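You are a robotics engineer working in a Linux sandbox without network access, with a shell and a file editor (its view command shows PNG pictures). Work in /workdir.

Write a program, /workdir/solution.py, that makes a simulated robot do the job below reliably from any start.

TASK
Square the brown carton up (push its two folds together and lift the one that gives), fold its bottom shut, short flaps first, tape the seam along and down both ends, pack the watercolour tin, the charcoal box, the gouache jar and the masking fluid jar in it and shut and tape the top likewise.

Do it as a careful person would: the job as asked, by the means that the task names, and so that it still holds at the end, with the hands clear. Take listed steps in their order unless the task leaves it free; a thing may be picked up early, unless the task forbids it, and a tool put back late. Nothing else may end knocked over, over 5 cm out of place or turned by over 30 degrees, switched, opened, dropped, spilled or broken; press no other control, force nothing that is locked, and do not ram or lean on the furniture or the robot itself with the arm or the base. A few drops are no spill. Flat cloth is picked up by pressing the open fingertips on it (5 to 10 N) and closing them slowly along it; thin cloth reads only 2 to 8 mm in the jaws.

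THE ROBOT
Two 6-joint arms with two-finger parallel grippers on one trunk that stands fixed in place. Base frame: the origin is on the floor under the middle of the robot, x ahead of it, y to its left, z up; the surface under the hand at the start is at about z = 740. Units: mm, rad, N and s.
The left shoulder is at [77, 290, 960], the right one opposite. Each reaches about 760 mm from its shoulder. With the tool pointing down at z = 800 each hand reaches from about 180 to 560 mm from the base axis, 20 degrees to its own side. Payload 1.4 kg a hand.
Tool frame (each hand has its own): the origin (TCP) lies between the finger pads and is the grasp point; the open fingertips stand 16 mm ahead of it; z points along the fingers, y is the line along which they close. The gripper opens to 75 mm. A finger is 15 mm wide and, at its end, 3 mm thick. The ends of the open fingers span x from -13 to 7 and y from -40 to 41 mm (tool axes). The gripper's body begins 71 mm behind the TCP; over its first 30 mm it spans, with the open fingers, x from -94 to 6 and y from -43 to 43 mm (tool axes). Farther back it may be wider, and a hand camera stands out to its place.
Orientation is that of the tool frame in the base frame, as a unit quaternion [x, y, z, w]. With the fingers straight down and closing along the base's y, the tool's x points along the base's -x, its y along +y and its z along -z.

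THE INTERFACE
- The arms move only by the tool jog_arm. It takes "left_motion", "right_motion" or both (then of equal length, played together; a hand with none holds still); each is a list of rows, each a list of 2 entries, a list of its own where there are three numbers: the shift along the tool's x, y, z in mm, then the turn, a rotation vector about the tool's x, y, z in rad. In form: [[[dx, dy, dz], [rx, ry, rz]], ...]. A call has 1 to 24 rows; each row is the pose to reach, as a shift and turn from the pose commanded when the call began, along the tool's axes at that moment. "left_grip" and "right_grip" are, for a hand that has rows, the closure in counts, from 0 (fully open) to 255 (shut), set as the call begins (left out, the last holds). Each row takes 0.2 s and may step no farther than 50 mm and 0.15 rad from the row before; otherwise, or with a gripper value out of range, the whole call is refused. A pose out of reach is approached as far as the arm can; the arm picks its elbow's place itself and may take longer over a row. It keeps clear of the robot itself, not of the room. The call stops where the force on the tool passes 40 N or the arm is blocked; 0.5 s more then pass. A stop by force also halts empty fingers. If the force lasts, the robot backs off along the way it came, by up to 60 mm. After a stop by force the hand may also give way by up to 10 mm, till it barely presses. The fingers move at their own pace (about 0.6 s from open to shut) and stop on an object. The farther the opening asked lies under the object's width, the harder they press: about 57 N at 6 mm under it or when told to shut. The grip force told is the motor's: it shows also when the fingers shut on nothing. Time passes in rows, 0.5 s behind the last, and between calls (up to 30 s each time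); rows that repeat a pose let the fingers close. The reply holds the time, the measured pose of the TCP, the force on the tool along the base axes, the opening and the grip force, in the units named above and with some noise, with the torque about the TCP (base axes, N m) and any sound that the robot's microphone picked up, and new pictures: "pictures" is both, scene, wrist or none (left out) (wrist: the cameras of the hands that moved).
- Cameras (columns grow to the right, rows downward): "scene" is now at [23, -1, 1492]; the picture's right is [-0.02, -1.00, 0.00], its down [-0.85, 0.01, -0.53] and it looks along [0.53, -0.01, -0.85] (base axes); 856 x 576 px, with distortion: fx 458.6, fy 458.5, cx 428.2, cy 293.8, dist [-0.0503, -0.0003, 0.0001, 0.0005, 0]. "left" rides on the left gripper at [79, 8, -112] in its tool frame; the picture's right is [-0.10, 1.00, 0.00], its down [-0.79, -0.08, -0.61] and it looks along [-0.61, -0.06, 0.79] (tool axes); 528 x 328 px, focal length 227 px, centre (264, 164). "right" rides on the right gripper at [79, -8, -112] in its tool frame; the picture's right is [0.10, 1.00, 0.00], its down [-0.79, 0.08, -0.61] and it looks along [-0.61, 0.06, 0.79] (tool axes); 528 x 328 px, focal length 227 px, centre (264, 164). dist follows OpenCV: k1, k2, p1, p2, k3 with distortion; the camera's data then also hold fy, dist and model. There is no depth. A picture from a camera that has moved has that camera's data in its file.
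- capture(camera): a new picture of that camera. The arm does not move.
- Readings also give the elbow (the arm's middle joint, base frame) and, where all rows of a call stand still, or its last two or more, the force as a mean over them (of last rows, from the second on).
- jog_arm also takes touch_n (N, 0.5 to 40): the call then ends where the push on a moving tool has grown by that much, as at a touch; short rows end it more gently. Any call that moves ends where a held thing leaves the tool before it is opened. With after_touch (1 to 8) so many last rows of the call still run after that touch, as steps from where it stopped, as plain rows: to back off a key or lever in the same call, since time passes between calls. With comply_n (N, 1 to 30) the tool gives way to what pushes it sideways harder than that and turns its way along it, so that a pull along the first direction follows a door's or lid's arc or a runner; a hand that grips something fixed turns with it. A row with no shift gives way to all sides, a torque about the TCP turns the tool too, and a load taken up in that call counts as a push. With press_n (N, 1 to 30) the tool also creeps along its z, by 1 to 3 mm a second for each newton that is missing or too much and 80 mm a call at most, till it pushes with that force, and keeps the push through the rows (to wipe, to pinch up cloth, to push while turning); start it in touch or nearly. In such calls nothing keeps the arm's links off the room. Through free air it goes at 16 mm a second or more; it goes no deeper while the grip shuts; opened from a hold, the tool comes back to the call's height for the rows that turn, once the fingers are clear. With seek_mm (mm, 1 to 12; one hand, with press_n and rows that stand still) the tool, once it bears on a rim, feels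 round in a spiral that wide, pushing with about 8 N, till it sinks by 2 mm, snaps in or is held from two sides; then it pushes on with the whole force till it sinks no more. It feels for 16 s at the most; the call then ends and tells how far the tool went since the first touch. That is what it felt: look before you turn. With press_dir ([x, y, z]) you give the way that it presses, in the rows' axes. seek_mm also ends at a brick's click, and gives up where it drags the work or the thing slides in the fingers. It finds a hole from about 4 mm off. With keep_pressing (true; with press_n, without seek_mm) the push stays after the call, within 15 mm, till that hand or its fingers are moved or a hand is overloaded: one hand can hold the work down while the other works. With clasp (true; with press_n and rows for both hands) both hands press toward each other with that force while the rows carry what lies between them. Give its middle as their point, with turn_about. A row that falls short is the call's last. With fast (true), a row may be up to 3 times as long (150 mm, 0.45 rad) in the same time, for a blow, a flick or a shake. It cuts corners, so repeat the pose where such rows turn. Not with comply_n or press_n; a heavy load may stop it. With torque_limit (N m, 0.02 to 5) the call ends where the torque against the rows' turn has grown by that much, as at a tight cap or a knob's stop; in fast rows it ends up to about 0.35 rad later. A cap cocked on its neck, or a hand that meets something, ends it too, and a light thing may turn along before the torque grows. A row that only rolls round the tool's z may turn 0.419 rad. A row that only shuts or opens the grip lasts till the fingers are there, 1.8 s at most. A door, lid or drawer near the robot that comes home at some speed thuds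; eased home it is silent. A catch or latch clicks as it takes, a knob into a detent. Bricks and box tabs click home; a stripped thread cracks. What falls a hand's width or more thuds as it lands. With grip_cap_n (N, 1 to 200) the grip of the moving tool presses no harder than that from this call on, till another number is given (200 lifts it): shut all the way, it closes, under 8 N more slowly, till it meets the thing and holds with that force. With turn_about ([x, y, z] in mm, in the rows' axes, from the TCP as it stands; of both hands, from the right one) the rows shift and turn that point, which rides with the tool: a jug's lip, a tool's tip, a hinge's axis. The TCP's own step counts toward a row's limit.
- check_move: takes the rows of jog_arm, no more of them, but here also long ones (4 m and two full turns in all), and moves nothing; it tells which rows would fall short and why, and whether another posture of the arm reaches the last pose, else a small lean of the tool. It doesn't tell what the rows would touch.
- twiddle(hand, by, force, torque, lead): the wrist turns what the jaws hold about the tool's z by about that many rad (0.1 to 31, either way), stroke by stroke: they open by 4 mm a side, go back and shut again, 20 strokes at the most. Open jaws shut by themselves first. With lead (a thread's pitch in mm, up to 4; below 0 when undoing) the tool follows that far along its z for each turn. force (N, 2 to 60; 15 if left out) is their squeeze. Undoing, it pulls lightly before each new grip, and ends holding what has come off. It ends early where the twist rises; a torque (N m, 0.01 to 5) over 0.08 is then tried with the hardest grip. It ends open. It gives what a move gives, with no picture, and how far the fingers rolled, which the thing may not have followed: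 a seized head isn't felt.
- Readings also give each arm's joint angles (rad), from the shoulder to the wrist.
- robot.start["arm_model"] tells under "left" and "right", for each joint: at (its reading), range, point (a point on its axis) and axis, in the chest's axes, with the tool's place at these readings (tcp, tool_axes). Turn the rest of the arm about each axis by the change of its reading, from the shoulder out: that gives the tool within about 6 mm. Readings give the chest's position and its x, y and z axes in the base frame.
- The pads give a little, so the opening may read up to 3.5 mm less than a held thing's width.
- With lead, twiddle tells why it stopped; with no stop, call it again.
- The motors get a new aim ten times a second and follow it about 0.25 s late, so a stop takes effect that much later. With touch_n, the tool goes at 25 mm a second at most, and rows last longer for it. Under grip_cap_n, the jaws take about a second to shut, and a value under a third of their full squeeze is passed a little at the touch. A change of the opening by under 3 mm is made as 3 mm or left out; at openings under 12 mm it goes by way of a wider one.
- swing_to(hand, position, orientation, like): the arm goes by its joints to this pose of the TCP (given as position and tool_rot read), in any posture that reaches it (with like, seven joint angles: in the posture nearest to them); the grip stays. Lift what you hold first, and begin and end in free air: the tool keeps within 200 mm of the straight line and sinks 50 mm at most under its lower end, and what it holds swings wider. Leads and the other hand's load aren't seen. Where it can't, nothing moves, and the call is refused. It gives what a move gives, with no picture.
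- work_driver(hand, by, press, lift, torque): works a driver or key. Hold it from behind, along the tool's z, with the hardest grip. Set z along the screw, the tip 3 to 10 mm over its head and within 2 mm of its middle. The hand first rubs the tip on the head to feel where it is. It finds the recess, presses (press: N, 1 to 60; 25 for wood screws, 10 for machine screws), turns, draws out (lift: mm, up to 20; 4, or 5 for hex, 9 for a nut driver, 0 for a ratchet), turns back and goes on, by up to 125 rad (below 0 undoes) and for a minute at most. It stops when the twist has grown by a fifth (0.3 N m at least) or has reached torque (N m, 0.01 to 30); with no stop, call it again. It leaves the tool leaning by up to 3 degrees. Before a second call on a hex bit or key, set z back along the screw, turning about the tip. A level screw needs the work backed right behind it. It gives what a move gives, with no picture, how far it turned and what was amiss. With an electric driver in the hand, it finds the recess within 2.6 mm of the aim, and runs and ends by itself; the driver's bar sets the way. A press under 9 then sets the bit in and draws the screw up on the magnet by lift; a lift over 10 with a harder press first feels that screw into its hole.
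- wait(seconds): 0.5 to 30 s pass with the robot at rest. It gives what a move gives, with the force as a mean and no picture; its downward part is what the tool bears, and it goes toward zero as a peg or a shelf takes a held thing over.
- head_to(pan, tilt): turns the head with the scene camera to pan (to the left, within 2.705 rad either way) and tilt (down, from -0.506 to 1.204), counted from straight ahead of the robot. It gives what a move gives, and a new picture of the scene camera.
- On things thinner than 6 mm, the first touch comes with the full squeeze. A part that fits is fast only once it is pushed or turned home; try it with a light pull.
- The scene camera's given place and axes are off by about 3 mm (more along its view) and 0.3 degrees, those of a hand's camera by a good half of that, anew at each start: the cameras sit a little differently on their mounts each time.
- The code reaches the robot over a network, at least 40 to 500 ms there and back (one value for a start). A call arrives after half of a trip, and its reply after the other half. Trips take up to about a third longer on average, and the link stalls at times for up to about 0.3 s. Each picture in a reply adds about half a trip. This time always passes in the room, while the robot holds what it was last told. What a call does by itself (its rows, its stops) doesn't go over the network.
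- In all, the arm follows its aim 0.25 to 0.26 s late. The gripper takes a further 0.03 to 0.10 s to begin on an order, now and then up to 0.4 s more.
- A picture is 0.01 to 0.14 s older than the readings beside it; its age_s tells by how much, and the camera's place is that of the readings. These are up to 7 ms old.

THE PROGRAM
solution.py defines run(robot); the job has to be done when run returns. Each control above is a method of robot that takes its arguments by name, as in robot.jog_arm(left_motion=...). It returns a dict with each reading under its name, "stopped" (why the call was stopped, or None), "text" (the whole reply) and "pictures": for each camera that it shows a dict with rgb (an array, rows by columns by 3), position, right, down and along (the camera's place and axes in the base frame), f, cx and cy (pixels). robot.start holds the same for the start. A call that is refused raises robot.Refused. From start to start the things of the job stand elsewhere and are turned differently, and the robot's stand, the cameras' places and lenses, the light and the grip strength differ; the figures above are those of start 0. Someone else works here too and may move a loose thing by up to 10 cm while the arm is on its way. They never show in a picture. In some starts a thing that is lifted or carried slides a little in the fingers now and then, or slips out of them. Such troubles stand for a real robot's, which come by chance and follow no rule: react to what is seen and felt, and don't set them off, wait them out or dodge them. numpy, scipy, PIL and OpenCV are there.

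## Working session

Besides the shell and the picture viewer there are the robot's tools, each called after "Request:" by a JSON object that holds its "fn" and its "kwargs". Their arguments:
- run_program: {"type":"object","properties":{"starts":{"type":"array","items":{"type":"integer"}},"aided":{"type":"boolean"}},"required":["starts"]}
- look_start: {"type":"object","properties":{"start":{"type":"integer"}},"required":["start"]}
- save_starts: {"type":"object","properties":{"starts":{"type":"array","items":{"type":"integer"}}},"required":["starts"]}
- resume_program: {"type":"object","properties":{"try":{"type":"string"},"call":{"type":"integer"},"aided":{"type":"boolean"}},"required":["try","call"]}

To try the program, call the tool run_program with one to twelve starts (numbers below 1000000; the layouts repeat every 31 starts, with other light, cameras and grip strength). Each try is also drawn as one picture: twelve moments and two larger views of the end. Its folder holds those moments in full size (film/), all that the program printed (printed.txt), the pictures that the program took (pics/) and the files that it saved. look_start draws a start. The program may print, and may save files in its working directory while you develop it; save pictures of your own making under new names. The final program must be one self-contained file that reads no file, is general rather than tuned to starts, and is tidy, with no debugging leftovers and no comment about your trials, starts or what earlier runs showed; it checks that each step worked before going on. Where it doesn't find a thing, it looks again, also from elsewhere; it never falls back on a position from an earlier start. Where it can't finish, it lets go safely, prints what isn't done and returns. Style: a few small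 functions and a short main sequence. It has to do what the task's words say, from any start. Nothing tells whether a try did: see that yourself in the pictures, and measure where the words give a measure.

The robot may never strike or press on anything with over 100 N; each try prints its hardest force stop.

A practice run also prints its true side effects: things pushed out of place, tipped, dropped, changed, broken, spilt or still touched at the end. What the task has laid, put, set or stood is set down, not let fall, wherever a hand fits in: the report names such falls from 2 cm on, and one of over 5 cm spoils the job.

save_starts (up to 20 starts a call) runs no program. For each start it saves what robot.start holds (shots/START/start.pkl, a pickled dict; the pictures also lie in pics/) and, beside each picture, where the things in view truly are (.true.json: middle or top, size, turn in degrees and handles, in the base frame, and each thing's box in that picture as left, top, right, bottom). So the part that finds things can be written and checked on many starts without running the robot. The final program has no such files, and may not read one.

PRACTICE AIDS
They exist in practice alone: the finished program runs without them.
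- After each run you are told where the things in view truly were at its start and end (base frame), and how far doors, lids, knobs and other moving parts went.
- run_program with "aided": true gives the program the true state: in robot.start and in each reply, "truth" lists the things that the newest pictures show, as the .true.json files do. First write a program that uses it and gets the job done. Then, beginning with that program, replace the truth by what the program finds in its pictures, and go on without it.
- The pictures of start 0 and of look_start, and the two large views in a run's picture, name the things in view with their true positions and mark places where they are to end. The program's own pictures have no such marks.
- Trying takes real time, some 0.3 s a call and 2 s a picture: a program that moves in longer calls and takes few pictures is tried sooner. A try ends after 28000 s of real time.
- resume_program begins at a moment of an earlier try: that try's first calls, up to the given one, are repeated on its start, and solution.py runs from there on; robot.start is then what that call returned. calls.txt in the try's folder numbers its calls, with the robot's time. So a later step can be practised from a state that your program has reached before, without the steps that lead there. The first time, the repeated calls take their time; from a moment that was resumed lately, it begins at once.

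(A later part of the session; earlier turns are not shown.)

Request:
{"fn": "run_program", "kwargs": {"starts": [1016,1012,1013,1015,1017,1018,1019,1001], "aided": true}}

```text
start 1016: the program ran to its end; ended at 424 s after 224 calls; force stops 0; side effects: none; picture: runs/095_start1016/film.png
truly, at the start (base frame, mm): brown carton middle [436.0, -149.0, 742.0], turned -75.0 degrees; watercolour tin middle [519.0, 96.0, 751.0], turned -38.0 degrees; brown carton inside top [393.0, -161.0, 813.0], turned -75.0 degrees; charcoal box middle [362.0, 94.0, 753.0], turned -24.0 degrees; gouache jar middle [458.0, 201.0, 761.0], turned 18.0 degrees; masking fluid jar middle [695.0, 24.0, 761.0], turned -28.0 degrees; brown carton left bottom flap middle [349.0, -142.0, 748.0], turned to 0.0 degrees (shut 90.0, open 0.0); brown carton front bottom flap middle [353.0, -172.0, 742.0], turned to 0.0 degrees (shut 90.0, open 0.0); brown carton back bottom flap middle [389.0, -307.0, 751.0], turned to 0.0 degrees (shut 90.0, open 0.0); brown carton left wall middle [428.0, -120.0, 748.0], turned to 2.0 degrees (shut 90.0, open 0.0); brown carton back wall middle [472.0, -284.0, 751.0], turned to 178.0 degrees (shut 90.0, open 0.0); brown carton left top flap middle [508.0, -99.0, 748.0], turned to 0.0 degrees (shut 90.0, open 0.0); brown carton front top flap middle [519.0, -127.0, 742.0], turned to 0.0 degrees (shut 90.0, open 0.0); brown carton back top flap middle [556.0, -262.0, 751.0], turned to 0.0 degrees (shut 90.0, open 0.0); red tape gun middle [508.0, -511.0, 769.0], turned 33.0 degrees
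truly, at the end (base frame, mm): brown carton middle [345.0, -80.0, 861.0], turned -98.0 degrees; frame side middle [422.0, -754.0, 827.0], turned -90.0 degrees; frame side middle [422.0, -821.0, 827.0], turned 90.0 degrees; wooden holder middle [422.0, -788.0, 753.0], turned -90.0 degrees; red tape gun middle [508.0, -511.0, 769.0], turned 33.0 degrees
truly, parts that move: brown carton left bottom flap turns from 90 (shut) to 0 (open) degrees: 0 at the start, 0 to 162.4 on the way, 92.8 at the end; brown carton front bottom flap turns from 90 (shut) to 0 (open) degrees: 0 at the start, 0 to 90.5 on the way, 48 at the end; brown carton back bottom flap turns from 90 (shut) to 0 (open) degrees: 0 at the start, 0 to 90.4 on the way, 46.9 at the end; brown carton left wall turns from 90 (shut) to 0 (open) degrees: 2 at the start, 2 to 135 on the way, 88.7 at the end; brown carton back wall turns from 90 (shut) to 0 (open) degrees: 178 at the start, 45 to 178 on the way, 91.3 at the end; brown carton left top flap turns from 90 (shut) to 0 (open) degrees: 0 at the start, 0 to 1.5 on the way, 1.2 at the end; brown carton front top flap turns from 90 (shut) to 0 (open) degrees: 0 at the start, -1.1 to 1.5 on the way, 1.5 at the end; brown carton back top flap turns from 90 (shut) to 0 (open) degrees: 0 at the start, 0 to 2.8 on the way, 0.9 at the end
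DONE cpu 24

start 1012: the program ran to its end; ended at 352 s after 234 calls; force stops 0; side effects: none; picture: runs/095_start1012/film.png
truly, at the start (base frame, mm): watercolour tin middle [477.0, -48.0, 751.0], turned 78.0 degrees; brown carton inside top [387.0, -230.0, 813.0], turned -90.0 degrees; charcoal box middle [352.0, 55.0, 753.0], turned -1.0 degrees; gouache jar middle [583.0, -108.0, 761.0], turned 179.0 degrees; masking fluid jar middle [314.0, -47.0, 761.0], turned 114.0 degrees; brown carton left bottom flap middle [350.0, -200.0, 748.0], turned to 0.0 degrees (shut 90.0, open 0.0); brown carton front bottom flap middle [346.0, -230.0, 742.0], turned to 0.0 degrees (shut 90.0, open 0.0); brown carton left wall middle [432.0, -200.0, 748.0], turned to 2.0 degrees (shut 90.0, open 0.0); brown carton back bottom flap middle [346.0, -370.0, 751.0], turned to 0.0 degrees (shut 90.0, open 0.0); brown carton back wall middle [432.0, -370.0, 751.0], turned to 178.0 degrees (shut 90.0, open 0.0); brown carton left top flap middle [514.0, -200.0, 748.0], turned to 0.0 degrees (shut 90.0, open 0.0); brown carton front top flap middle [518.0, -230.0, 742.0], turned to 0.0 degrees (shut 90.0, open 0.0); brown carton back top flap middle [518.0, -370.0, 751.0], turned to 0.0 degrees (shut 90.0, open 0.0)
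truly, at the end (base frame, mm): brown carton middle [347.0, -122.0, 861.0], turned -94.0 degrees; red tape gun middle [466.0, -616.0, 769.0], turned 10.0 degrees; frame side middle [372.0, -854.0, 827.0], turned -90.0 degrees; frame side middle [372.0, -921.0, 827.0], turned 90.0 degrees; wooden holder middle [372.0, -888.0, 753.0], turned -90.0 degrees; brown carton right bottom flap middle [415.0, -196.0, 909.0], turned to 88.6 degrees (shut 90.0, open 0.0)
truly, parts that move: brown carton left bottom flap turns from 90 (shut) to 0 (open) degrees: 0 at the start, 0 to 164.7 on the way, 90.4 at the end; brown carton front bottom flap turns from 90 (shut) to 0 (open) degrees: 0 at the start, -2.5 to 90.3 on the way, 47.7 at the end; brown carton left wall turns from 90 (shut) to 0 (open) degrees: 2 at the start, 2 to 135 on the way, 87.2 at the end; brown carton back bottom flap turns from 90 (shut) to 0 (open) degrees: 0 at the start, -2 to 90.3 on the way, 47.6 at the end; brown carton back wall turns from 90 (shut) to 0 (open) degrees: 178 at the start, 45 to 178 on the way, 92.8 at the end; brown carton left top flap turns from 90 (shut) to 0 (open) degrees: 0 at the start, 0 to 0.3 on the way, 0.3 at the end; brown carton front top flap turns from 90 (shut) to 0 (open) degrees: 0 at the start, -1.6 to 2 on the way, 1.6 at the end; brown carton back top flap turns from 90 (shut) to 0 (open) degrees: 0 at the start, 0 to 1.4 on the way, 1.1 at the end
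DONE cpu 24

start 1013: the program ran to its end; ended at 332 s after 211 calls; force stops 0; side effects: none; picture: runs/095_start1013/film.png
truly, at the start (base frame, mm): watercolour tin middle [463.0, 86.0, 751.0], turned -104.0 degrees; brown carton inside top [465.0, -111.0, 813.0], turned -94.0 degrees; charcoal box middle [330.0, 95.0, 753.0], turned 14.0 degrees; gouache jar middle [623.0, 57.0, 761.0], turned -134.0 degrees; masking fluid jar middle [468.0, 174.0, 761.0], turned -171.0 degrees; brown carton back bottom flap middle [414.0, -248.0, 751.0], turned to 0.0 degrees (shut 90.0, open 0.0); brown carton front bottom flap middle [423.0, -108.0, 742.0], turned to 0.0 degrees (shut 90.0, open 0.0); brown carton left bottom flap middle [429.0, -79.0, 748.0], turned to 0.0 degrees (shut 90.0, open 0.0); brown carton back wall middle [500.0, -254.0, 751.0], turned to 178.0 degrees (shut 90.0, open 0.0); brown carton left wall middle [511.0, -84.0, 748.0], turned to 2.0 degrees (shut 90.0, open 0.0); brown carton back top flap middle [586.0, -260.0, 751.0], turned to 0.0 degrees (shut 90.0, open 0.0); brown carton front top flap middle [596.0, -120.0, 742.0], turned to 0.0 degrees (shut 90.0, open 0.0); brown carton left top flap middle [594.0, -90.0, 748.0], turned to 0.0 degrees (shut 90.0, open 0.0); red tape gun middle [486.0, -451.0, 769.0], turned 28.0 degrees
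truly, at the end (base frame, mm): brown carton middle [340.0, -29.0, 861.0], turned -100.0 degrees; frame side middle [372.0, -754.0, 827.0], turned -90.0 degrees; frame side middle [372.0, -821.0, 827.0], turned 90.0 degrees; wooden holder middle [372.0, -788.0, 753.0], turned -90.0 degrees; red tape gun middle [486.0, -451.0, 769.0], turned 28.0 degrees; glazing sheet middle [525.0, -780.0, 808.0], turned -90.0 degrees
truly, parts that move: brown carton back bottom flap turns from 90 (shut) to 0 (open) degrees: 0 at the start, 0 to 90.3 on the way, 46.3 at the end; brown carton front bottom flap turns from 90 (shut) to 0 (open) degrees: 0 at the start, 0 to 90.4 on the way, 47.7 at the end; brown carton left bottom flap turns from 90 (shut) to 0 (open) degrees: 0 at the start, 0 to 163.6 on the way, 90.2 at the end; brown carton back wall turns from 90 (shut) to 0 (open) degrees: 178 at the start, 45 to 178 on the way, 91.1 at the end; brown carton left wall turns from 90 (shut) to 0 (open) degrees: 2 at the start, 2 to 135 on the way, 87.2 at the end; brown carton back top flap turns from 90 (shut) to 0 (open) degrees: 0 at the start, 0 to 3.8 on the way, 0.9 at the end; brown carton front top flap turns from 90 (shut) to 0 (open) degrees: 0 at the start, -1.4 to 2 on the way, 1.2 at the end; brown carton left top flap turns from 90 (shut) to 0 (open) degrees: 0 at the start, 0 to 1 on the way, 0.9 at the end
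DONE cpu 23

start 1015: the program ran to its end; ended at 311 s after 201 calls; force stops 0; side effects: none; picture: runs/095_start1015/film.png
truly, at the start (base frame, mm): watercolour tin middle [421.0, 26.0, 751.0], turned -104.0 degrees; brown carton inside top [476.0, -145.0, 813.0], turned -109.0 degrees; charcoal box middle [434.0, 170.0, 753.0], turned -88.0 degrees; gouache jar middle [537.0, 68.0, 761.0], turned -62.0 degrees; masking fluid jar middle [549.0, 199.0, 761.0], turned 154.0 degrees; brown carton back bottom flap middle [391.0, -264.0, 751.0], turned to 0.0 degrees (shut 90.0, open 0.0); brown carton right bottom flap middle [385.0, -294.0, 744.0], turned to -0.0 degrees (shut 90.0, open 0.0); brown carton front bottom flap middle [437.0, -132.0, 742.0], turned to 0.0 degrees (shut 90.0, open 0.0); brown carton left bottom flap middle [450.0, -104.0, 748.0], turned to 0.0 degrees (shut 90.0, open 0.0); brown carton back wall middle [472.0, -292.0, 751.0], turned to 178.0 degrees (shut 90.0, open 0.0); brown carton left wall middle [528.0, -131.0, 748.0], turned to 2.0 degrees (shut 90.0, open 0.0); brown carton back top flap middle [554.0, -320.0, 751.0], turned to 0.0 degrees (shut 90.0, open 0.0); brown carton front top flap middle [600.0, -188.0, 742.0], turned to 0.0 degrees (shut 90.0, open 0.0); brown carton left top flap middle [606.0, -158.0, 748.0], turned to 0.0 degrees (shut 90.0, open 0.0)
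truly, at the end (base frame, mm): brown carton middle [339.0, -121.0, 857.0], turned -93.0 degrees; frame side middle [472.0, -754.0, 827.0], turned -90.0 degrees; frame side middle [472.0, -821.0, 827.0], turned 90.0 degrees; wooden holder middle [472.0, -788.0, 753.0], turned -90.0 degrees; brown carton right wall middle [406.0, -230.0, 859.0], turned to 87.3 degrees (shut 90.0, open 0.0); brown carton right bottom flap middle [408.0, -194.0, 907.0], turned to 88.5 degrees (shut 90.0, open 0.0)
truly, parts that move: brown carton back bottom flap turns from 90 (shut) to 0 (open) degrees: 0 at the start, 0 to 90.3 on the way, 46.8 at the end; brown carton right bottom flap turns from 90 (shut) to 0 (open) degrees: -0 at the start, -0 to 160.5 on the way, 88.5 at the end; brown carton front bottom flap turns from 90 (shut) to 0 (open) degrees: 0 at the start, 0 to 90.3 on the way, 48.7 at the end; brown carton left bottom flap turns from 90 (shut) to 0 (open) degrees: 0 at the start, 0 to 164.3 on the way, 90.8 at the end; brown carton back wall turns from 90 (shut) to 0 (open) degrees: 178 at the start, 45 to 178 on the way, 92.7 at the end; brown carton left wall turns from 90 (shut) to 0 (open) degrees: 2 at the start, 2 to 135 on the way, 87.3 at the end; brown carton back top flap turns from 90 (shut) to 0 (open) degrees: 0 at the start, 0 to 2.6 on the way, 1.3 at the end; brown carton front top flap turns from 90 (shut) to 0 (open) degrees: 0 at the start, -3.5 to 0.1 on the way, -2 at the end
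DONE cpu 20

start 1017: the program ran to its end; ended at 319 s after 174 calls; force stops 0; side effects: none; picture: runs/095_start1017/film.png
truly, at the start (base frame, mm): watercolour tin middle [325.0, 141.0, 751.0], turned -78.0 degrees; brown carton inside top [353.0, -174.0, 813.0], turned -75.0 degrees; charcoal box middle [499.0, 56.0, 753.0], turned 106.0 degrees; gouache jar middle [550.0, 205.0, 761.0], turned -135.0 degrees; masking fluid jar middle [625.0, 161.0, 761.0], turned 7.0 degrees; brown carton left bottom flap middle [309.0, -155.0, 748.0], turned to 0.0 degrees (shut 90.0, open 0.0); brown carton front bottom flap middle [313.0, -185.0, 742.0], turned to 0.0 degrees (shut 90.0, open 0.0); brown carton left wall middle [388.0, -134.0, 748.0], turned to 2.0 degrees (shut 90.0, open 0.0); brown carton left top flap middle [468.0, -113.0, 748.0], turned to 0.0 degrees (shut 90.0, open 0.0); brown carton back bottom flap middle [349.0, -320.0, 751.0], turned to 0.0 degrees (shut 90.0, open 0.0); brown carton back wall middle [432.0, -298.0, 751.0], turned to 178.0 degrees (shut 90.0, open 0.0); brown carton back top flap middle [515.0, -276.0, 751.0], turned to 0.0 degrees (shut 90.0, open 0.0)
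truly, at the end (base frame, mm): brown carton middle [340.0, -107.0, 861.0], turned -103.0 degrees; frame side middle [372.0, -754.0, 827.0], turned -90.0 degrees; frame side middle [372.0, -821.0, 827.0], turned 90.0 degrees; wooden holder middle [372.0, -788.0, 753.0], turned -90.0 degrees; glazing sheet middle [525.0, -780.0, 808.0], turned -90.0 degrees; red tape gun middle [550.0, -549.0, 769.0], turned 15.0 degrees
truly, parts that move: brown carton left bottom flap turns from 90 (shut) to 0 (open) degrees: 0 at the start, 0 to 162.5 on the way, 92.1 at the end; brown carton front bottom flap turns from 90 (shut) to 0 (open) degrees: 0 at the start, 0 to 90.4 on the way, 47.5 at the end; brown carton left wall turns from 90 (shut) to 0 (open) degrees: 2 at the start, 2 to 135 on the way, 87.2 at the end; brown carton left top flap turns from 90 (shut) to 0 (open) degrees: 0 at the start, 0 to 1.7 on the way, 1.2 at the end; brown carton back bottom flap turns from 90 (shut) to 0 (open) degrees: 0 at the start, 0 to 90.4 on the way, 46.6 at the end; brown carton back wall turns from 90 (shut) to 0 (open) degrees: 178 at the start, 45 to 178 on the way, 92.8 at the end; brown carton back top flap turns from 90 (shut) to 0 (open) degrees: 0 at the start, 0 to 4.3 on the way, 1 at the end; brown carton front top flap turns from 90 (shut) to 0 (open) degrees: 0 at the start, -1.3 to 2 on the way, 1.5 at the end
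DONE cpu 17

start 1018: the program ran to its end; ended at 461 s after 238 calls; force stops 0; side effects: none; picture: runs/095_start1018/film.png
truly, at the start (base frame, mm): watercolour tin middle [426.0, 112.0, 751.0], turned 55.0 degrees; brown carton inside top [481.0, -69.0, 813.0], turned -121.0 degrees; charcoal box middle [301.0, 169.0, 753.0], turned -164.0 degrees; gouache jar middle [584.0, 148.0, 761.0], turned -58.0 degrees; masking fluid jar middle [407.0, 221.0, 761.0], turned 148.0 degrees; brown carton back bottom flap middle [374.0, -168.0, 751.0], turned to 0.0 degrees (shut 90.0, open 0.0); brown carton right bottom flap middle [362.0, -196.0, 744.0], turned to -0.0 degrees (shut 90.0, open 0.0); brown carton left bottom flap middle [464.0, -24.0, 748.0], turned to 0.0 degrees (shut 90.0, open 0.0); brown carton front bottom flap middle [445.0, -48.0, 742.0], turned to 0.0 degrees (shut 90.0, open 0.0); brown carton back wall middle [449.0, -212.0, 751.0], turned to 178.0 degrees (shut 90.0, open 0.0); brown carton left wall middle [535.0, -66.0, 748.0], turned to 2.0 degrees (shut 90.0, open 0.0); brown carton back top flap middle [523.0, -256.0, 751.0], turned to 0.0 degrees (shut 90.0, open 0.0); brown carton front top flap middle [594.0, -135.0, 742.0], turned to 0.0 degrees (shut 90.0, open 0.0); brown carton left top flap middle [606.0, -107.0, 748.0], turned to 0.0 degrees (shut 90.0, open 0.0)
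truly, at the end (base frame, mm): brown carton middle [354.0, 24.0, 742.0], turned -78.0 degrees; brown carton inside top [310.0, 14.0, 813.0], turned -78.0 degrees; charcoal box middle [301.0, 176.0, 753.0], turned -163.0 degrees; frame side middle [372.0, -704.0, 827.0], turned -90.0 degrees; frame side middle [372.0, -771.0, 827.0], turned 90.0 degrees; wooden holder middle [372.0, -737.0, 753.0], turned -90.0 degrees; red tape gun middle [444.0, -459.0, 769.0], turned 1.0 degrees; glazing sheet middle [525.0, -730.0, 808.0], turned -90.0 degrees; small picture middle [585.0, -730.0, 808.0], turned -90.0 degrees; slotted stand middle [557.0, -730.0, 754.0], turned -90.0 degrees
truly, parts that move: brown carton back bottom flap turns from 90 (shut) to 0 (open) degrees: 0 at the start, 0 to 0.1 on the way, 0.1 at the end; brown carton right bottom flap turns from 90 (shut) to 0 (open) degrees: -0 at the start, -0 to -0 on the way, 0 at the end; brown carton left bottom flap turns from 90 (shut) to 0 (open) degrees: 0 at the start, 0 to 1.1 on the way, 1.1 at the end; brown carton front bottom flap turns from 90 (shut) to 0 (open) degrees: 0 at the start, 0 to 0.5 on the way, 0.5 at the end; brown carton back wall turns from 90 (shut) to 0 (open) degrees: 178 at the start, 45 to 178 on the way, 107.4 at the end; brown carton left wall turns from 90 (shut) to 0 (open) degrees: 2 at the start, 2 to 135 on the way, 72.6 at the end; brown carton back top flap turns from 90 (shut) to 0 (open) degrees: 0 at the start, 0 to 0 on the way, 0 at the end; brown carton front top flap turns from 90 (shut) to 0 (open) degrees: 0 at the start, 0 to 1 on the way, 1 at the end
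ERR Trouble("the carton can't be found") ['experiment:2284', 'job:2279', 'attempt:2081', 'tip_over:1578', 'judge:902', 'find:919'] cpu 32

start 1019: the program ran to its end; ended at 291 s after 157 calls; force stops 0; side effects: none; picture: runs/095_start1019/film.png
truly, at the start (base frame, mm): watercolour tin middle [401.0, 261.0, 751.0], turned 52.0 degrees; brown carton inside top [467.0, -21.0, 813.0], turned -99.0 degrees; charcoal box middle [662.0, 229.0, 753.0], turned -99.0 degrees; gouache jar middle [543.0, 241.0, 761.0], turned -160.0 degrees; masking fluid jar middle [499.0, 330.0, 761.0], turned 160.0 degrees; brown carton front bottom flap middle [426.0, -14.0, 742.0], turned to 0.0 degrees (shut 90.0, open 0.0); brown carton left bottom flap middle [434.0, 15.0, 748.0], turned to 0.0 degrees (shut 90.0, open 0.0); brown carton back bottom flap middle [405.0, -153.0, 751.0], turned to 0.0 degrees (shut 90.0, open 0.0); brown carton left wall middle [516.0, 2.0, 748.0], turned to 2.0 degrees (shut 90.0, open 0.0); brown carton back wall middle [490.0, -166.0, 751.0], turned to 178.0 degrees (shut 90.0, open 0.0); brown carton left top flap middle [597.0, -10.0, 748.0], turned to 0.0 degrees (shut 90.0, open 0.0); brown carton front top flap middle [597.0, -40.0, 742.0], turned to 0.0 degrees (shut 90.0, open 0.0); brown carton back top flap middle [576.0, -179.0, 751.0], turned to 0.0 degrees (shut 90.0, open 0.0)
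truly, at the end (base frame, mm): brown carton middle [330.0, -34.0, 861.0], turned -97.0 degrees; frame side middle [422.0, -654.0, 827.0], turned -90.0 degrees; frame side middle [422.0, -721.0, 827.0], turned 90.0 degrees; wooden holder middle [422.0, -687.0, 753.0], turned -90.0 degrees; glazing sheet middle [575.0, -680.0, 808.0], turned -90.0 degrees; red tape gun middle [516.0, -416.0, 769.0], turned 10.0 degrees
truly, parts that move: brown carton front bottom flap turns from 90 (shut) to 0 (open) degrees: 0 at the start, 0 to 90.4 on the way, 47.1 at the end; brown carton left bottom flap turns from 90 (shut) to 0 (open) degrees: 0 at the start, 0 to 163.5 on the way, 92.3 at the end; brown carton back bottom flap turns from 90 (shut) to 0 (open) degrees: 0 at the start, 0 to 90.4 on the way, 46.7 at the end; brown carton left wall turns from 90 (shut) to 0 (open) degrees: 2 at the start, 2 to 135 on the way, 87.2 at the end; brown carton back wall turns from 90 (shut) to 0 (open) degrees: 178 at the start, 45 to 178 on the way, 92.1 at the end; brown carton left top flap turns from 90 (shut) to 0 (open) degrees: 0 at the start, 0 to 2.9 on the way, 1.1 at the end; brown carton front top flap turns from 90 (shut) to 0 (open) degrees: 0 at the start, -1.3 to 2.5 on the way, 1.2 at the end; brown carton back top flap turns from 90 (shut) to 0 (open) degrees: 0 at the start, 0 to 6.2 on the way, 0.9 at the end
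DONE cpu 14

start 1001: the program ran to its end; ended at 289 s after 189 calls; force stops 0; side effects: none; picture: runs/095_start1001/film.png
truly, at the start (base frame, mm): brown carton middle [527.0, -119.0, 742.0], turned -112.0 degrees; watercolour tin middle [431.0, 147.0, 751.0], turned -105.0 degrees; brown carton inside top [486.0, -102.0, 813.0], turned -112.0 degrees; charcoal box middle [539.0, 268.0, 753.0], turned 90.0 degrees; gouache jar middle [560.0, 110.0, 761.0], turned -83.0 degrees; masking fluid jar middle [566.0, 188.0, 761.0], turned 133.0 degrees; brown carton back bottom flap middle [394.0, -215.0, 751.0], turned to 0.0 degrees (shut 90.0, open 0.0); brown carton front bottom flap middle [448.0, -86.0, 742.0], turned to 0.0 degrees (shut 90.0, open 0.0); brown carton left bottom flap middle [463.0, -60.0, 748.0], turned to 0.0 degrees (shut 90.0, open 0.0); brown carton back wall middle [474.0, -248.0, 751.0], turned to 178.0 degrees (shut 90.0, open 0.0); brown carton left wall middle [539.0, -91.0, 748.0], turned to 2.0 degrees (shut 90.0, open 0.0); brown carton back top flap middle [554.0, -281.0, 751.0], turned to 0.0 degrees (shut 90.0, open 0.0); brown carton left top flap middle [615.0, -123.0, 748.0], turned to 0.0 degrees (shut 90.0, open 0.0); brown carton front top flap middle [607.0, -152.0, 742.0], turned to 0.0 degrees (shut 90.0, open 0.0)
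truly, at the end (base frame, mm): brown carton middle [346.0, -47.0, 861.0], turned -100.0 degrees; frame side middle [422.0, -704.0, 827.0], turned -90.0 degrees; frame side middle [422.0, -771.0, 827.0], turned 90.0 degrees; wooden holder middle [422.0, -737.0, 753.0], turned -90.0 degrees; red tape gun middle [475.0, -470.0, 769.0], turned 10.0 degrees; glazing sheet middle [575.0, -730.0, 808.0], turned -90.0 degrees
truly, parts that move: brown carton back bottom flap turns from 90 (shut) to 0 (open) degrees: 0 at the start, 0 to 90.3 on the way, 46 at the end; brown carton front bottom flap turns from 90 (shut) to 0 (open) degrees: 0 at the start, 0 to 90.3 on the way, 47 at the end; brown carton left bottom flap turns from 90 (shut) to 0 (open) degrees: 0 at the start, 0 to 161.8 on the way, 90 at the end; brown carton back wall turns from 90 (shut) to 0 (open) degrees: 178 at the start, 45 to 178 on the way, 90.8 at the end; brown carton left wall turns from 90 (shut) to 0 (open) degrees: 2 at the start, 2 to 135 on the way, 87.2 at the end; brown carton back top flap turns from 90 (shut) to 0 (open) degrees: 0 at the start, 0 to 2.5 on the way, 1.1 at the end; brown carton left top flap turns from 90 (shut) to 0 (open) degrees: 0 at the start, 0 to 0 on the way, 0 at the end; brown carton front top flap turns from 90 (shut) to 0 (open) degrees: 0 at the start, -1 to 1.2 on the way, 0.9 at the end
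DONE cpu 17
```

```bash
cd /workdir; sed -n '/STEP 1/,$p' runs/095_start1018/log.txt | cut -c1-170 | head -90; for s in 1017 1013; do grep -E "longs" runs/095_start$s/log.txt | head -16 | cut -c1-120; done; grep -c Trouble runs/095_start*/log.txt
```

```text
STEP 1 square_up
   judge 0.99 485,-152,-31,2,0,0,0,0,0
   judge 0.00 485,-152,-31,85,0,0,0,0,0
   judge 0.78 457,-130,-119,58,0,0,0,0,0
   judge 0.74 446,-174,-119,50,0,0,0,0,0
   judge 1.00 485,-152,-31,2,0,0,0,0,0
   last look #34 masking fluid jar 0.00 0 0.00
   put look #45 masking fluid jar 0.76 3 0.00
   last look #53 watercolour tin 0.00 2 0.01
   put look #64 watercolour tin 0.82 6 0.01
  square 7 #89 lw:5 [373.0, -22.0, 813.0] -94.0 tilt 0
  square 7 #89 | l p 426,79,757 off 0,-9,2 deg 0,0,-1 F 1,22,11 w 0 | r p 397,-270,766 off -5,6,-2 deg 0,1,0 F 0,-25,0 w 6
  square 13 #90 lw:10 [373.0, -22.0, 813.0] -94.0 tilt 0
  square 13 #90 | l p 426,80,757 off 0,-8,1 deg 0,0,-1 F -1,18,11 w 0 | r p 397,-269,780 off -4,4,-4 deg 0,1,0 F 0,-20,2 w 6
  square 20 #91 lw:17 [373.0, -21.0, 813.0] -94.0 tilt 0
  square 20 #91 | l p 427,83,756 off 1,-5,1 deg 0,0,0 F -3,10,10 w 0 | r p 398,-266,795 off -4,3,-5 deg 0,1,0 F 0,-16,2 w 6
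  square 30 #92 lw:29 [373.0, -21.0, 813.0] -94.0 tilt 0
  square 30 #92 | l p 427,84,756 off 1,-4,0 deg 0,0,0 F 0,6,10 w 0 | r p 399,-257,820 off -4,1,-2 deg 0,1,0 F -1,-11,2 w 6
  square 42 #93 lw:43 [374.0, -22.0, 814.0] -94.0 tilt 0
  square 42 #93 | l p 428,84,756 off 2,-4,1 deg 0,-1,0 F -2,5,9 w 0 | r p 402,-238,847 off -2,3,2 deg 0,1,0 F 0,-6,1 w 7
  square 60 #94 lw:62 [374.0, -23.0, 814.0] -94.0 tilt 0
  square 60 #94 | l p 428,85,756 off 2,-3,0 deg 0,0,0 F -1,3,8 w 0 | r p 404,-205,875 off -2,3,2 deg 0,1,0 F 2,-4,0 w 7
  square 80 #95 lw:82 [374.0, -24.0, 815.0] -94.0 tilt 1
  square 80 #95 | l p 428,87,755 off 2,-3,0 deg 0,-1,0 F 1,1,7 w 0 | r p 409,-158,891 off -1,4,3 deg 1,0,0 F -1,-2,2 w 7
  square 95 #96 lw:96 [374.0, -23.0, 815.0] -94.0 tilt 1
  square 95 #96 | l p 428,91,753 off 2,-1,-1 deg 0,-1,0 F 1,0,6 w 0 | r p 412,-125,891 off 1,3,5 deg 1,0,0 F -3,-2,4 w 7
  square 110 #97 lw:111 [374.0, -23.0, 815.0] -93.0 tilt 1
  square 110 #97 | l p 428,92,751 off 2,0,-2 deg 0,-1,0 F 0,0,7 w 0 | r p 416,-89,883 off 2,6,8 deg 2,-1,0 F -4,0,4 w 7
  square 120 #98 ltf:3 lw:120 [374.0, -23.0, 815.0] -94.0 tilt 1
  square 120 #98 | l p 429,92,750 off 3,0,-2 deg 0,-1,0 F 1,0,6 w 0 | r p 417,-70,874 off 2,7,14 deg 2,-1,0 F 0,0,6 w 7
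  square 150 #100 lw:135 [380.0, -7.0, 813.0] -94.0 tilt 0
  square 150 #100 | l p 434,201,931 off 0,-1,3 deg 0,0,0 F 0,0,-1 w 0 | r p 426,-26,851 off 8,10,39 deg 6,-1,0 F -2,-5,13 w 6
   judge 0.00 419,-20,-4,2,0,0,0,0,0
   judge 0.94 424,-6,-4,85,0,0,0,0,0
   judge 0.84 425,2,-4,79,0,0,0,0,0
   judge 0.00 419,-20,-4,40,0,0,0,0,0
   judge 0.00 419,-20,-4,22,0,0,0,0,0
  carton [423.9  -6.2  -4.2  85.3   0.    0.    0.    0.    0. ]
  true #103 lw:85 [379.0, 3.0, 813.0] -94.0 tilt 0
SNAP 2 103 t=164
STEP 2 tip_over 1
   judge 0.00 424,-6,-4,88,0,0,0,0,1
   judge 0.95 424,-6,-4,85,0,0,0,0,0
  carry 0 #114 | l p 424,112,865 off -3,-1,1 deg 0,0,0 F 0,9,-3 w 11 | r p 415,-123,876 off 4,1,11 deg 1,-2,0 F -2,-9,-1 w 11
  carry 0 #115 | l p 391,97,890 off -14,-6,-6 deg -1,2,-3 F -1,9,-4 w 12 | r p 412,-136,920 off 20,0,24 deg 1,-6,-1 F 1,-9,0 w 11
  carry 0 #116 | l p 380,61,940 off -8,-31,23 deg -7,-3,-6 F -1,0,-2 w 12 | r p 378,-119,938 off -2,27,20 deg 6,-3,6 F -2,0,0 w 12
Trouble: the carton has slipped from between the hands.
   judge 0.00 423,-6,-4,88,0,0,0,0,1
   judge 0.00 423,-6,-4,88,0,0,0,0,0
Trouble: the carton can't be found.
   judge 0.00 423,-6,-4,88,0,0,0,0,1
   judge 0.00 423,-6,-4,88,0,0,0,0,0
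Trouble: the carton can't be found.
   judge 0.00 423,-6,-4,88,0,0,0,0,1
   judge 0.00 423,-6,-4,88,0,0,0,0,0
Trouble: the carton can't be found.
   judge 0.00 423,-6,-4,88,0,0,0,0,1
   judge 0.00 423,-6,-4,88,0,0,0,0,0
Trouble: the carton can't be found.
   judge 0.00 423,-6,-4,88,0,0,0,0,1
   judge 0.00 423,-6,-4,88,0,0,0,0,0
Trouble: the carton can't be found.
ERR Trouble("the carton can't be found") ['experiment:2284', 'job:2279', 'attempt:2081', 'tip_over:1578', 'judge:902', 'find:919']
  longs #144 f_:2 b_:5 ft:1 bt:0 wall 338,-111,861 -98.0 | tip -77,-3,-13 off 0,0,2 | tip 81,7,56 off 4,0,3 
  longs #145 f_:2 b_:14 ft:0 bt:0 wall 338,-111,861 -98.0 | tip -76,-2,-13 off 1,0,2 | tip 69,6,55 off 2,0,2 
  longs #146 f_:1 b_:31 ft:0 bt:0 wall 340,-111,861 -99.0 | tip -73,-2,-13 off 3,1,2 | tip 50,3,46 off -7,0,-6 
  longs #147 f_:1 b_:36 ft:0 bt:0 wall 340,-112,861 -99.0 | tip -72,-1,-13 off 4,1,2 | tip 44,1,41 off -4,0,-5 
  longs #148 f_:1 b_:44 ft:0 bt:0 wall 340,-112,861 -99.0 | tip -73,-2,-13 off 3,0,2 | tip 39,1,37 off -2,2,-1 
  longs #149 f_:1 b_:59 ft:0 bt:0 wall 339,-112,861 -99.0 | tip -74,-3,-13 off 3,-1,2 | tip 31,0,27 off 0,2,-2 
  longs #150 f_:1 b_:76 ft:0 bt:0 wall 339,-112,861 -99.0 | tip -75,-4,-13 off 2,-2,2 | tip 26,-1,15 off 1,0,-3 
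  longs #151 f_:1 b_:90 ft:0 bt:1 wall 341,-113,861 -99.0 | tip -75,-5,-12 off 1,-2,2 | tip 26,-2,2 off 4,0,-1 
  longs #160 f_:3 b_:49 ft:0 bt:0 wall 337,-111,861 -102.0 | tip -77,-6,54 off 1,2,1 | tip 82,1,-16 off 2,-2,-1 
  longs #161 f_:9 b_:50 ft:0 bt:0 wall 338,-110,862 -103.0 | tip -68,-3,54 off 1,2,0 | tip 82,1,-15 off 3,-2,0 
  longs #162 f_:15 b_:50 ft:0 bt:2 wall 340,-110,861 -103.0 | tip -61,-3,52 off -2,1,0 | tip 82,3,-13 off 3,0,1 
  longs #163 f_:30 b_:50 ft:0 bt:2 wall 340,-110,861 -103.0 | tip -49,-2,47 off 0,-1,0 | tip 82,3,-14 off 3,0,1 
  longs #164 f_:44 b_:50 ft:0 bt:2 wall 341,-108,861 -103.0 | tip -41,-2,40 off 0,-2,2 | tip 82,3,-14 off 3,0,1 
  longs #165 f_:68 b_:49 ft:0 bt:1 wall 341,-108,861 -103.0 | tip -28,6,25 off 4,3,-4 | tip 82,2,-14 off 3,0,1 
  longs #166 f_:85 b_:49 ft:1 bt:1 wall 340,-108,861 -103.0 | tip -24,6,11 off 2,4,-6 | tip 82,2,-13 off 3,0,2 
  longs #167 f_:90 b_:49 ft:1 bt:1 wall 340,-108,861 -103.0 | tip -25,3,6 off -2,1,3 | tip 83,3,-13 off 4,0,2 
  longs #179 f_:2 b_:5 ft:0 bt:1 wall 341,-36,861 -94.0 | tip -76,-3,-14 off 1,-1,0 | tip 83,8,57 off 6,1,4 
  longs #180 f_:2 b_:14 ft:0 bt:1 wall 341,-36,861 -94.0 | tip -75,-2,-15 off 1,0,0 | tip 69,9,54 off 2,3,1 
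  longs #181 f_:2 b_:26 ft:0 bt:1 wall 341,-36,861 -94.0 | tip -75,-2,-15 off 2,0,0 | tip 54,5,48 off -3,2,-4 
  longs #182 f_:2 b_:37 ft:0 bt:1 wall 342,-36,861 -94.0 | tip -74,-2,-14 off 3,0,1 | tip 43,3,41 off -5,1,-5 
  longs #183 f_:2 b_:40 ft:0 bt:1 wall 342,-36,861 -94.0 | tip -74,-2,-14 off 3,0,1 | tip 40,2,38 off 0,3,0 
  longs #184 f_:2 b_:58 ft:0 bt:1 wall 342,-36,861 -94.0 | tip -74,-3,-14 off 2,0,1 | tip 30,3,27 off -1,4,-2 
  longs #185 f_:2 b_:77 ft:0 bt:1 wall 342,-36,861 -94.0 | tip -75,-4,-14 off 2,-1,1 | tip 24,0,14 off -1,2,-3 
  longs #186 f_:1 b_:90 ft:0 bt:1 wall 342,-36,861 -94.0 | tip -76,-4,-14 off 1,-2,1 | tip 23,-2,2 off 1,0,-2 
  longs #197 f_:3 b_:50 ft:0 bt:0 wall 337,-32,861 -99.0 | tip -78,-11,53 off 0,-3,0 | tip 81,3,-16 off 2,0,-1 
  longs #198 f_:8 b_:50 ft:0 bt:0 wall 340,-31,862 -100.0 | tip -69,-8,53 off -1,-2,-1 | tip 80,4,-14 off 1,1,0 
  longs #199 f_:14 b_:50 ft:0 bt:1 wall 341,-29,861 -100.0 | tip -62,-6,51 off -4,-2,-1 | tip 80,4,-15 off 1,1,0 
  longs #200 f_:28 b_:51 ft:0 bt:1 wall 342,-29,861 -100.0 | tip -52,-7,47 off -3,-5,0 | tip 80,4,-14 off 1,2,1 
  longs #201 f_:44 b_:51 ft:0 bt:1 wall 342,-29,861 -100.0 | tip -42,-6,39 off -2,-6,1 | tip 80,4,-14 off 1,1,1 
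  longs #202 f_:66 b_:50 ft:0 bt:1 wall 342,-29,861 -100.0 | tip -32,1,25 off 0,-1,-3 | tip 81,4,-13 off 2,1,2 
  longs #203 f_:88 b_:50 ft:0 bt:1 wall 341,-29,861 -100.0 | tip -25,5,8 off 1,3,-9 | tip 81,4,-13 off 2,1,1 
  longs #204 f_:90 b_:50 ft:1 bt:0 wall 340,-29,861 -100.0 | tip -24,0,6 off -2,-1,2 | tip 81,4,-13 off 2,1,2 
runs/095_start1001/log.txt:0
runs/095_start1012/log.txt:0
runs/095_start1013/log.txt:0
runs/095_start1015/log.txt:0
runs/095_start1016/log.txt:0
runs/095_start1017/log.txt:0
runs/095_start1018/log.txt:7
runs/095_start1019/log.txt:0
```

View /workdir/runs/095_start1018/film.png

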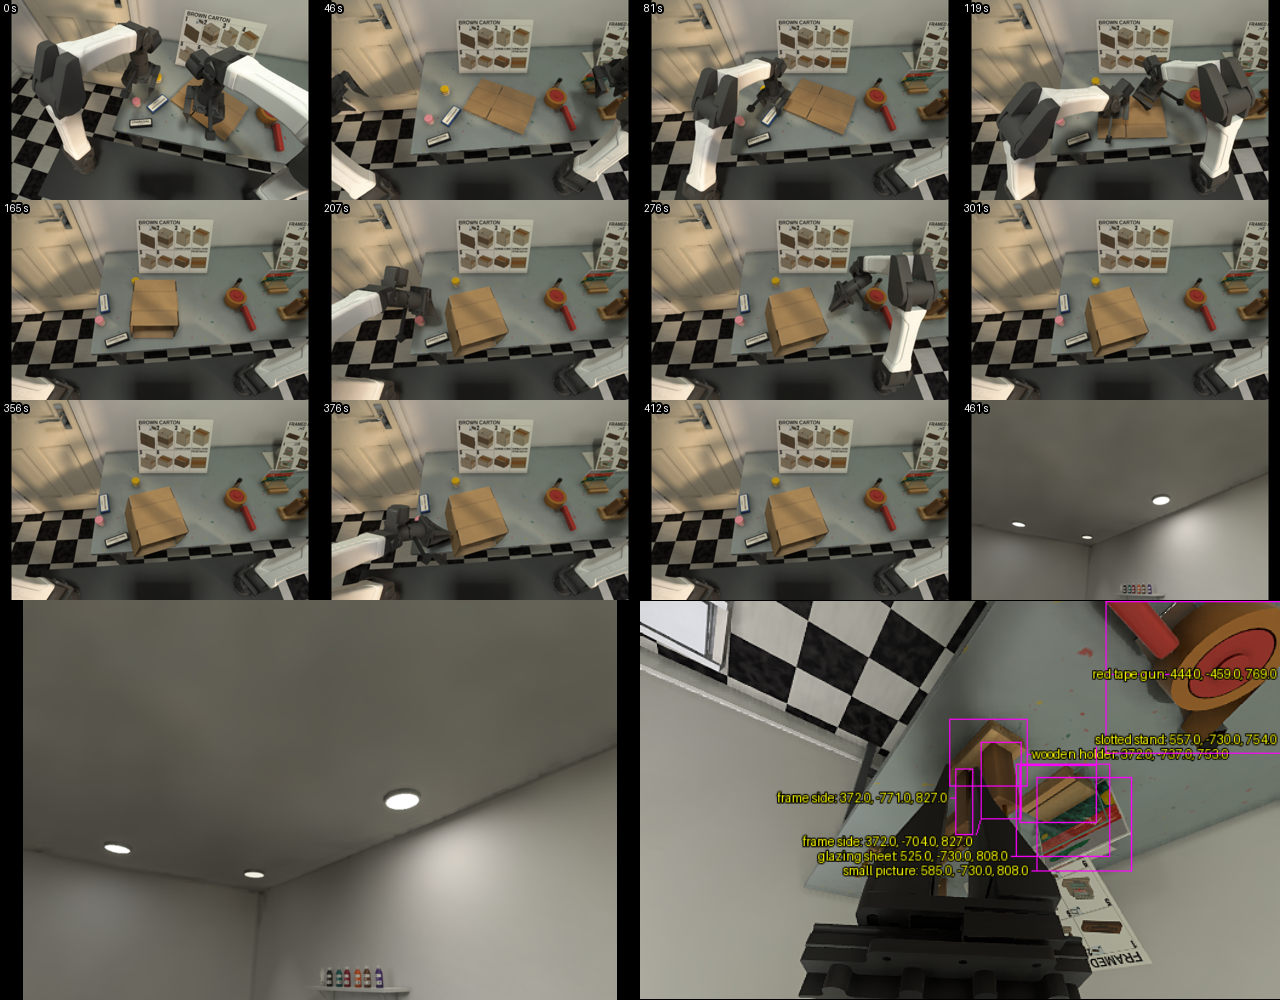

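```bash
cd /workdir; for r in 094_start1018 095_start1019 095_start1013 095_start1016 095_start1012 095_start1001; do echo $r; sed -n '/STEP 2/,/STEP 3/p' runs/$r/log.txt | grep -E "carry|Trouble" | head -8| sed 's/ w [0-9]*//g; s/  carry 0//' | cut -c1-170; done; grep -l "slipped from between" runs/*/log.txt runs/*/printed.txt | tr '\n' ' '
```

```text
094_start1018
 #95 | l p 427,107,867 off 1,-2,3 deg -1,-1,-1 F 1,10,-2 | r p 410,-128,875 off 3,1,11 deg 1,-2,0 F 0,-9,-2
 #96 | l p 398,96,896 off -5,-3,0 deg -1,0,-2 F 0,10,-2 | r p 395,-141,901 off 7,-2,5 deg 0,-2,-1 F 0,-9,-2
 #97 | l p 384,87,918 off -3,-2,0 deg -1,-1,-1 F -1,10,-2 | r p 390,-149,920 off 13,-1,3 deg -1,-3,-1 F -2,-9,-1
 #98 | l p 374,83,918 off 0,1,-6 deg 0,0,0 F -3,10,0 | r p 380,-154,925 off 10,2,1 deg 0,-3,0 F -1,-7,-1
 #99 | l p 361,78,909 off -3,0,-6 deg 1,0,0 F -3,9,-1 | r p 369,-160,914 off 5,1,-1 deg 0,-1,0 F -1,-7,-1
 #100 | l p 393,77,897 off 0,-1,-3 deg 0,0,0 F -2,9,0 | r p 396,-161,897 off 3,0,-2 deg 0,-1,0 F -1,-8,0
 #101 | l p 420,77,882 off -1,0,-1 deg 0,0,0 F -3,8,0 | r p 422,-160,881 off 2,1,-2 deg 0,-1,0 F -3,-9,0
 #102 | l p 443,77,867 off -3,-1,5 deg 0,0,0 F -5,10,1 | r p 444,-160,866 off -2,1,3 deg 0,0,0 F -3,-10,0
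095_start1019
 #77 | l p 422,126,868 off -2,-1,3 deg 0,0,0 F 0,9,-2 | r p 406,-109,872 off 1,2,8 deg 1,-1,1 F -2,-8,-2
 #78 | l p 395,109,897 off -7,-3,0 deg -1,0,-2 F -1,10,-3 | r p 398,-126,906 off 10,0,10 deg 0,-3,-1 F -1,-9,-2
 #79 | l p 382,95,920 off -4,-4,2 deg -1,-1,-2 F -2,9,-2 | r p 394,-140,924 off 17,-2,6 deg -1,-4,-2 F -2,-9,-1
 #80 | l p 372,87,919 off -2,-1,-5 deg 0,0,-1 F -3,9,-1 | r p 381,-150,925 off 12,1,1 deg 0,-3,-1 F -2,-8,-1
 #81 | l p 364,78,911 off 0,-1,-4 deg 0,-1,0 F -3,10,0 | r p 373,-158,913 off 9,1,-2 deg 0,-2,0 F 0,-9,-2
 #82 | l p 393,77,899 off 0,-2,0 deg 0,-1,0 F -2,9,0 | r p 399,-159,898 off 6,0,-2 deg 0,-2,0 F -2,-9,-1
 #83 | l p 421,78,883 off 0,-1,0 deg 0,0,0 F -4,8,0 | r p 424,-159,881 off 3,0,-2 deg 0,-1,0 F -3,-8,0
 #84 | l p 442,77,872 off -4,-2,9 deg -1,1,0 F -5,10,3 | r p 446,-159,870 off 0,0,7 deg 1,0,0 F -4,-11,2
095_start1013
 #131 | l p 424,121,870 off 1,-2,6 deg -1,-1,-1 F 2,10,-3 | r p 413,-114,870 off 0,1,6 deg 1,-1,0 F -2,-9,-3
 #132 | l p 400,107,900 off -1,-4,4 deg -1,-1,-2 F 0,10,-2 | r p 395,-129,898 off 2,-1,1 deg -1,-1,-1 F -1,-9,-2
 #133 | l p 389,94,922 off 3,-4,4 deg -1,-2,-1 F -1,10,-1 | r p 387,-141,918 off 6,-2,0 deg -1,-2,-1 F -3,-8,0
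 #134 | l p 379,86,922 off 5,-2,-2 deg 0,-2,0 F -3,10,-1 | r p 377,-149,921 off 5,1,-2 deg -1,-1,0 F -3,-7,-1
 #135 | l p 367,79,912 off 3,0,-3 deg 0,-1,0 F -2,8,-1 | r p 363,-157,911 off -1,2,-4 deg 0,0,0 F -2,-8,-1
 #136 | l p 397,78,896 off 5,-1,-3 deg 0,-2,0 F -2,8,-1 | r p 392,-158,898 off 0,1,-1 deg 0,0,0 F -3,-7,0
 #137 | l p 424,77,882 off 3,-2,-1 deg 0,-2,0 F -2,9,-1 | r p 418,-158,883 off -2,1,0 deg 0,0,1 F -2,-8,1
 #138 | l p 450,77,865 off 4,-2,3 deg 0,-1,0 F -3,10,0 | r p 439,-157,866 off -7,2,3 deg 0,1,0 F -5,-9,1
095_start1016
 #144 | l p 394,76,864 off 1,2,-1 deg 0,0,0 F -2,9,-3 | r p 410,-161,868 off 1,3,3 deg 0,-1,0 F 0,-9,-2
 #145 | l p 382,69,900 off 4,2,3 deg 0,-1,1 F 0,8,-2 | r p 396,-169,905 off 6,2,8 deg 0,-3,0 F 0,-8,-1
 #146 | l p 376,61,917 off 5,3,-1 deg 1,-2,1 F -3,9,-1 | r p 386,-177,920 off 7,2,2 deg 0,-2,0 F -1,-8,0
 #147 | l p 367,50,918 off 0,1,-6 deg 1,0,0 F -2,9,-1 | r p 373,-188,922 off 3,2,-2 deg 0,-1,0 F -3,-7,-1
 #148 | l p 368,42,911 off 3,2,-4 deg 1,-1,0 F -2,9,-3 | r p 362,-196,912 off -2,2,-3 deg 0,0,0 F -3,-7,-1
 #149 | l p 401,40,898 off 8,1,-1 deg 1,-2,1 F -3,9,0 | r p 389,-197,899 off -4,2,-1 deg 0,1,0 F -3,-9,0
 #150 | l p 426,39,880 off 5,0,-3 deg 1,-2,1 F -3,8,0 | r p 420,-197,882 off -1,2,-1 deg 0,0,0 F -4,-9,-1
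 #151 | l p 449,38,868 off 3,-1,6 deg 0,-1,0 F -3,11,2 | r p 442,-197,868 off -4,2,6 deg 0,1,0 F -4,-9,2
095_start1012
 #156 | l p 406,-11,872 off 2,-1,7 deg -1,-1,0 F 0,9,-3 | r p 396,-247,869 off -1,0,5 deg 0,-1,0 F -1,-10,-3
 #157 | l p 386,-7,892 off -1,2,-4 deg 1,0,0 F 0,8,-3 | r p 385,-244,906 off 3,4,10 deg 1,-3,1 F 0,-8,0
 #158 | l p 373,-6,906 off -3,3,-11 deg 2,0,0 F 0,9,-3 | r p 380,-242,926 off 7,5,8 deg 2,-3,1 F 0,-9,2
 #159 | l p 366,-5,913 off -3,3,-11 deg 2,0,0 F -3,10,-1 | r p 375,-242,929 off 7,4,5 deg 2,-2,0 F -1,-9,0
 #160 | l p 365,-4,909 off 1,2,-6 deg 2,-1,0 F -2,11,-1 | r p 373,-241,918 off 9,3,3 deg 2,-2,0 F -1,-9,0
 #161 | l p 393,-6,900 off 1,0,0 deg 1,-1,0 F -4,11,0 | r p 402,-243,904 off 9,1,4 deg 2,-3,-1 F -2,-10,2
 #162 | l p 419,-4,883 off -2,1,0 deg 1,0,0 F -4,11,0 | r p 430,-242,887 off 9,2,3 deg 2,-2,-1 F -2,-10,1
 #163 | l p 441,-7,865 off -5,-1,3 deg 1,0,-1 F -5,10,0 | r p 453,-244,868 off 7,0,6 deg 2,-1,-1 F -2,-10,1
095_start1001
 #109 | l p 408,111,869 off 2,0,4 deg -1,-1,0 F 0,11,-3 | r p 411,-128,872 off 4,0,8 deg 0,-2,-1 F 1,-11,-1
 #110 | l p 394,99,898 off 5,1,2 deg 0,-2,0 F 0,9,-3 | r p 397,-140,902 off 8,-1,6 deg -1,-3,-1 F 1,-9,-1
 #111 | l p 383,88,915 off 6,2,-2 deg 0,-2,1 F -3,10,-1 | r p 388,-151,920 off 9,1,2 deg -1,-3,-1 F -2,-9,0
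 #112 | l p 377,76,921 off 7,2,-3 deg 0,-2,1 F -2,10,-1 | r p 376,-163,921 off 6,1,-2 deg -1,-1,0 F -2,-9,0
 #113 | l p 370,66,910 off 6,2,-5 deg 1,-2,0 F -3,10,-1 | r p 367,-173,912 off 3,1,-3 deg 0,-1,0 F -2,-8,-1
 #114 | l p 400,64,899 off 8,0,-1 deg 0,-2,1 F -3,9,0 | r p 389,-175,896 off -3,-1,-4 deg -1,0,0 F -4,-8,0
 #115 | l p 428,64,882 off 8,0,-1 deg 0,-2,1 F -2,9,-1 | r p 417,-175,883 off -4,0,-1 deg -1,1,0 F -4,-9,-1
 #116 | l p 452,65,867 off 6,1,5 deg -1,-1,1 F -3,11,2 | r p 438,-174,865 off -7,1,2 deg -1,2,0 F -5,-9,0
```

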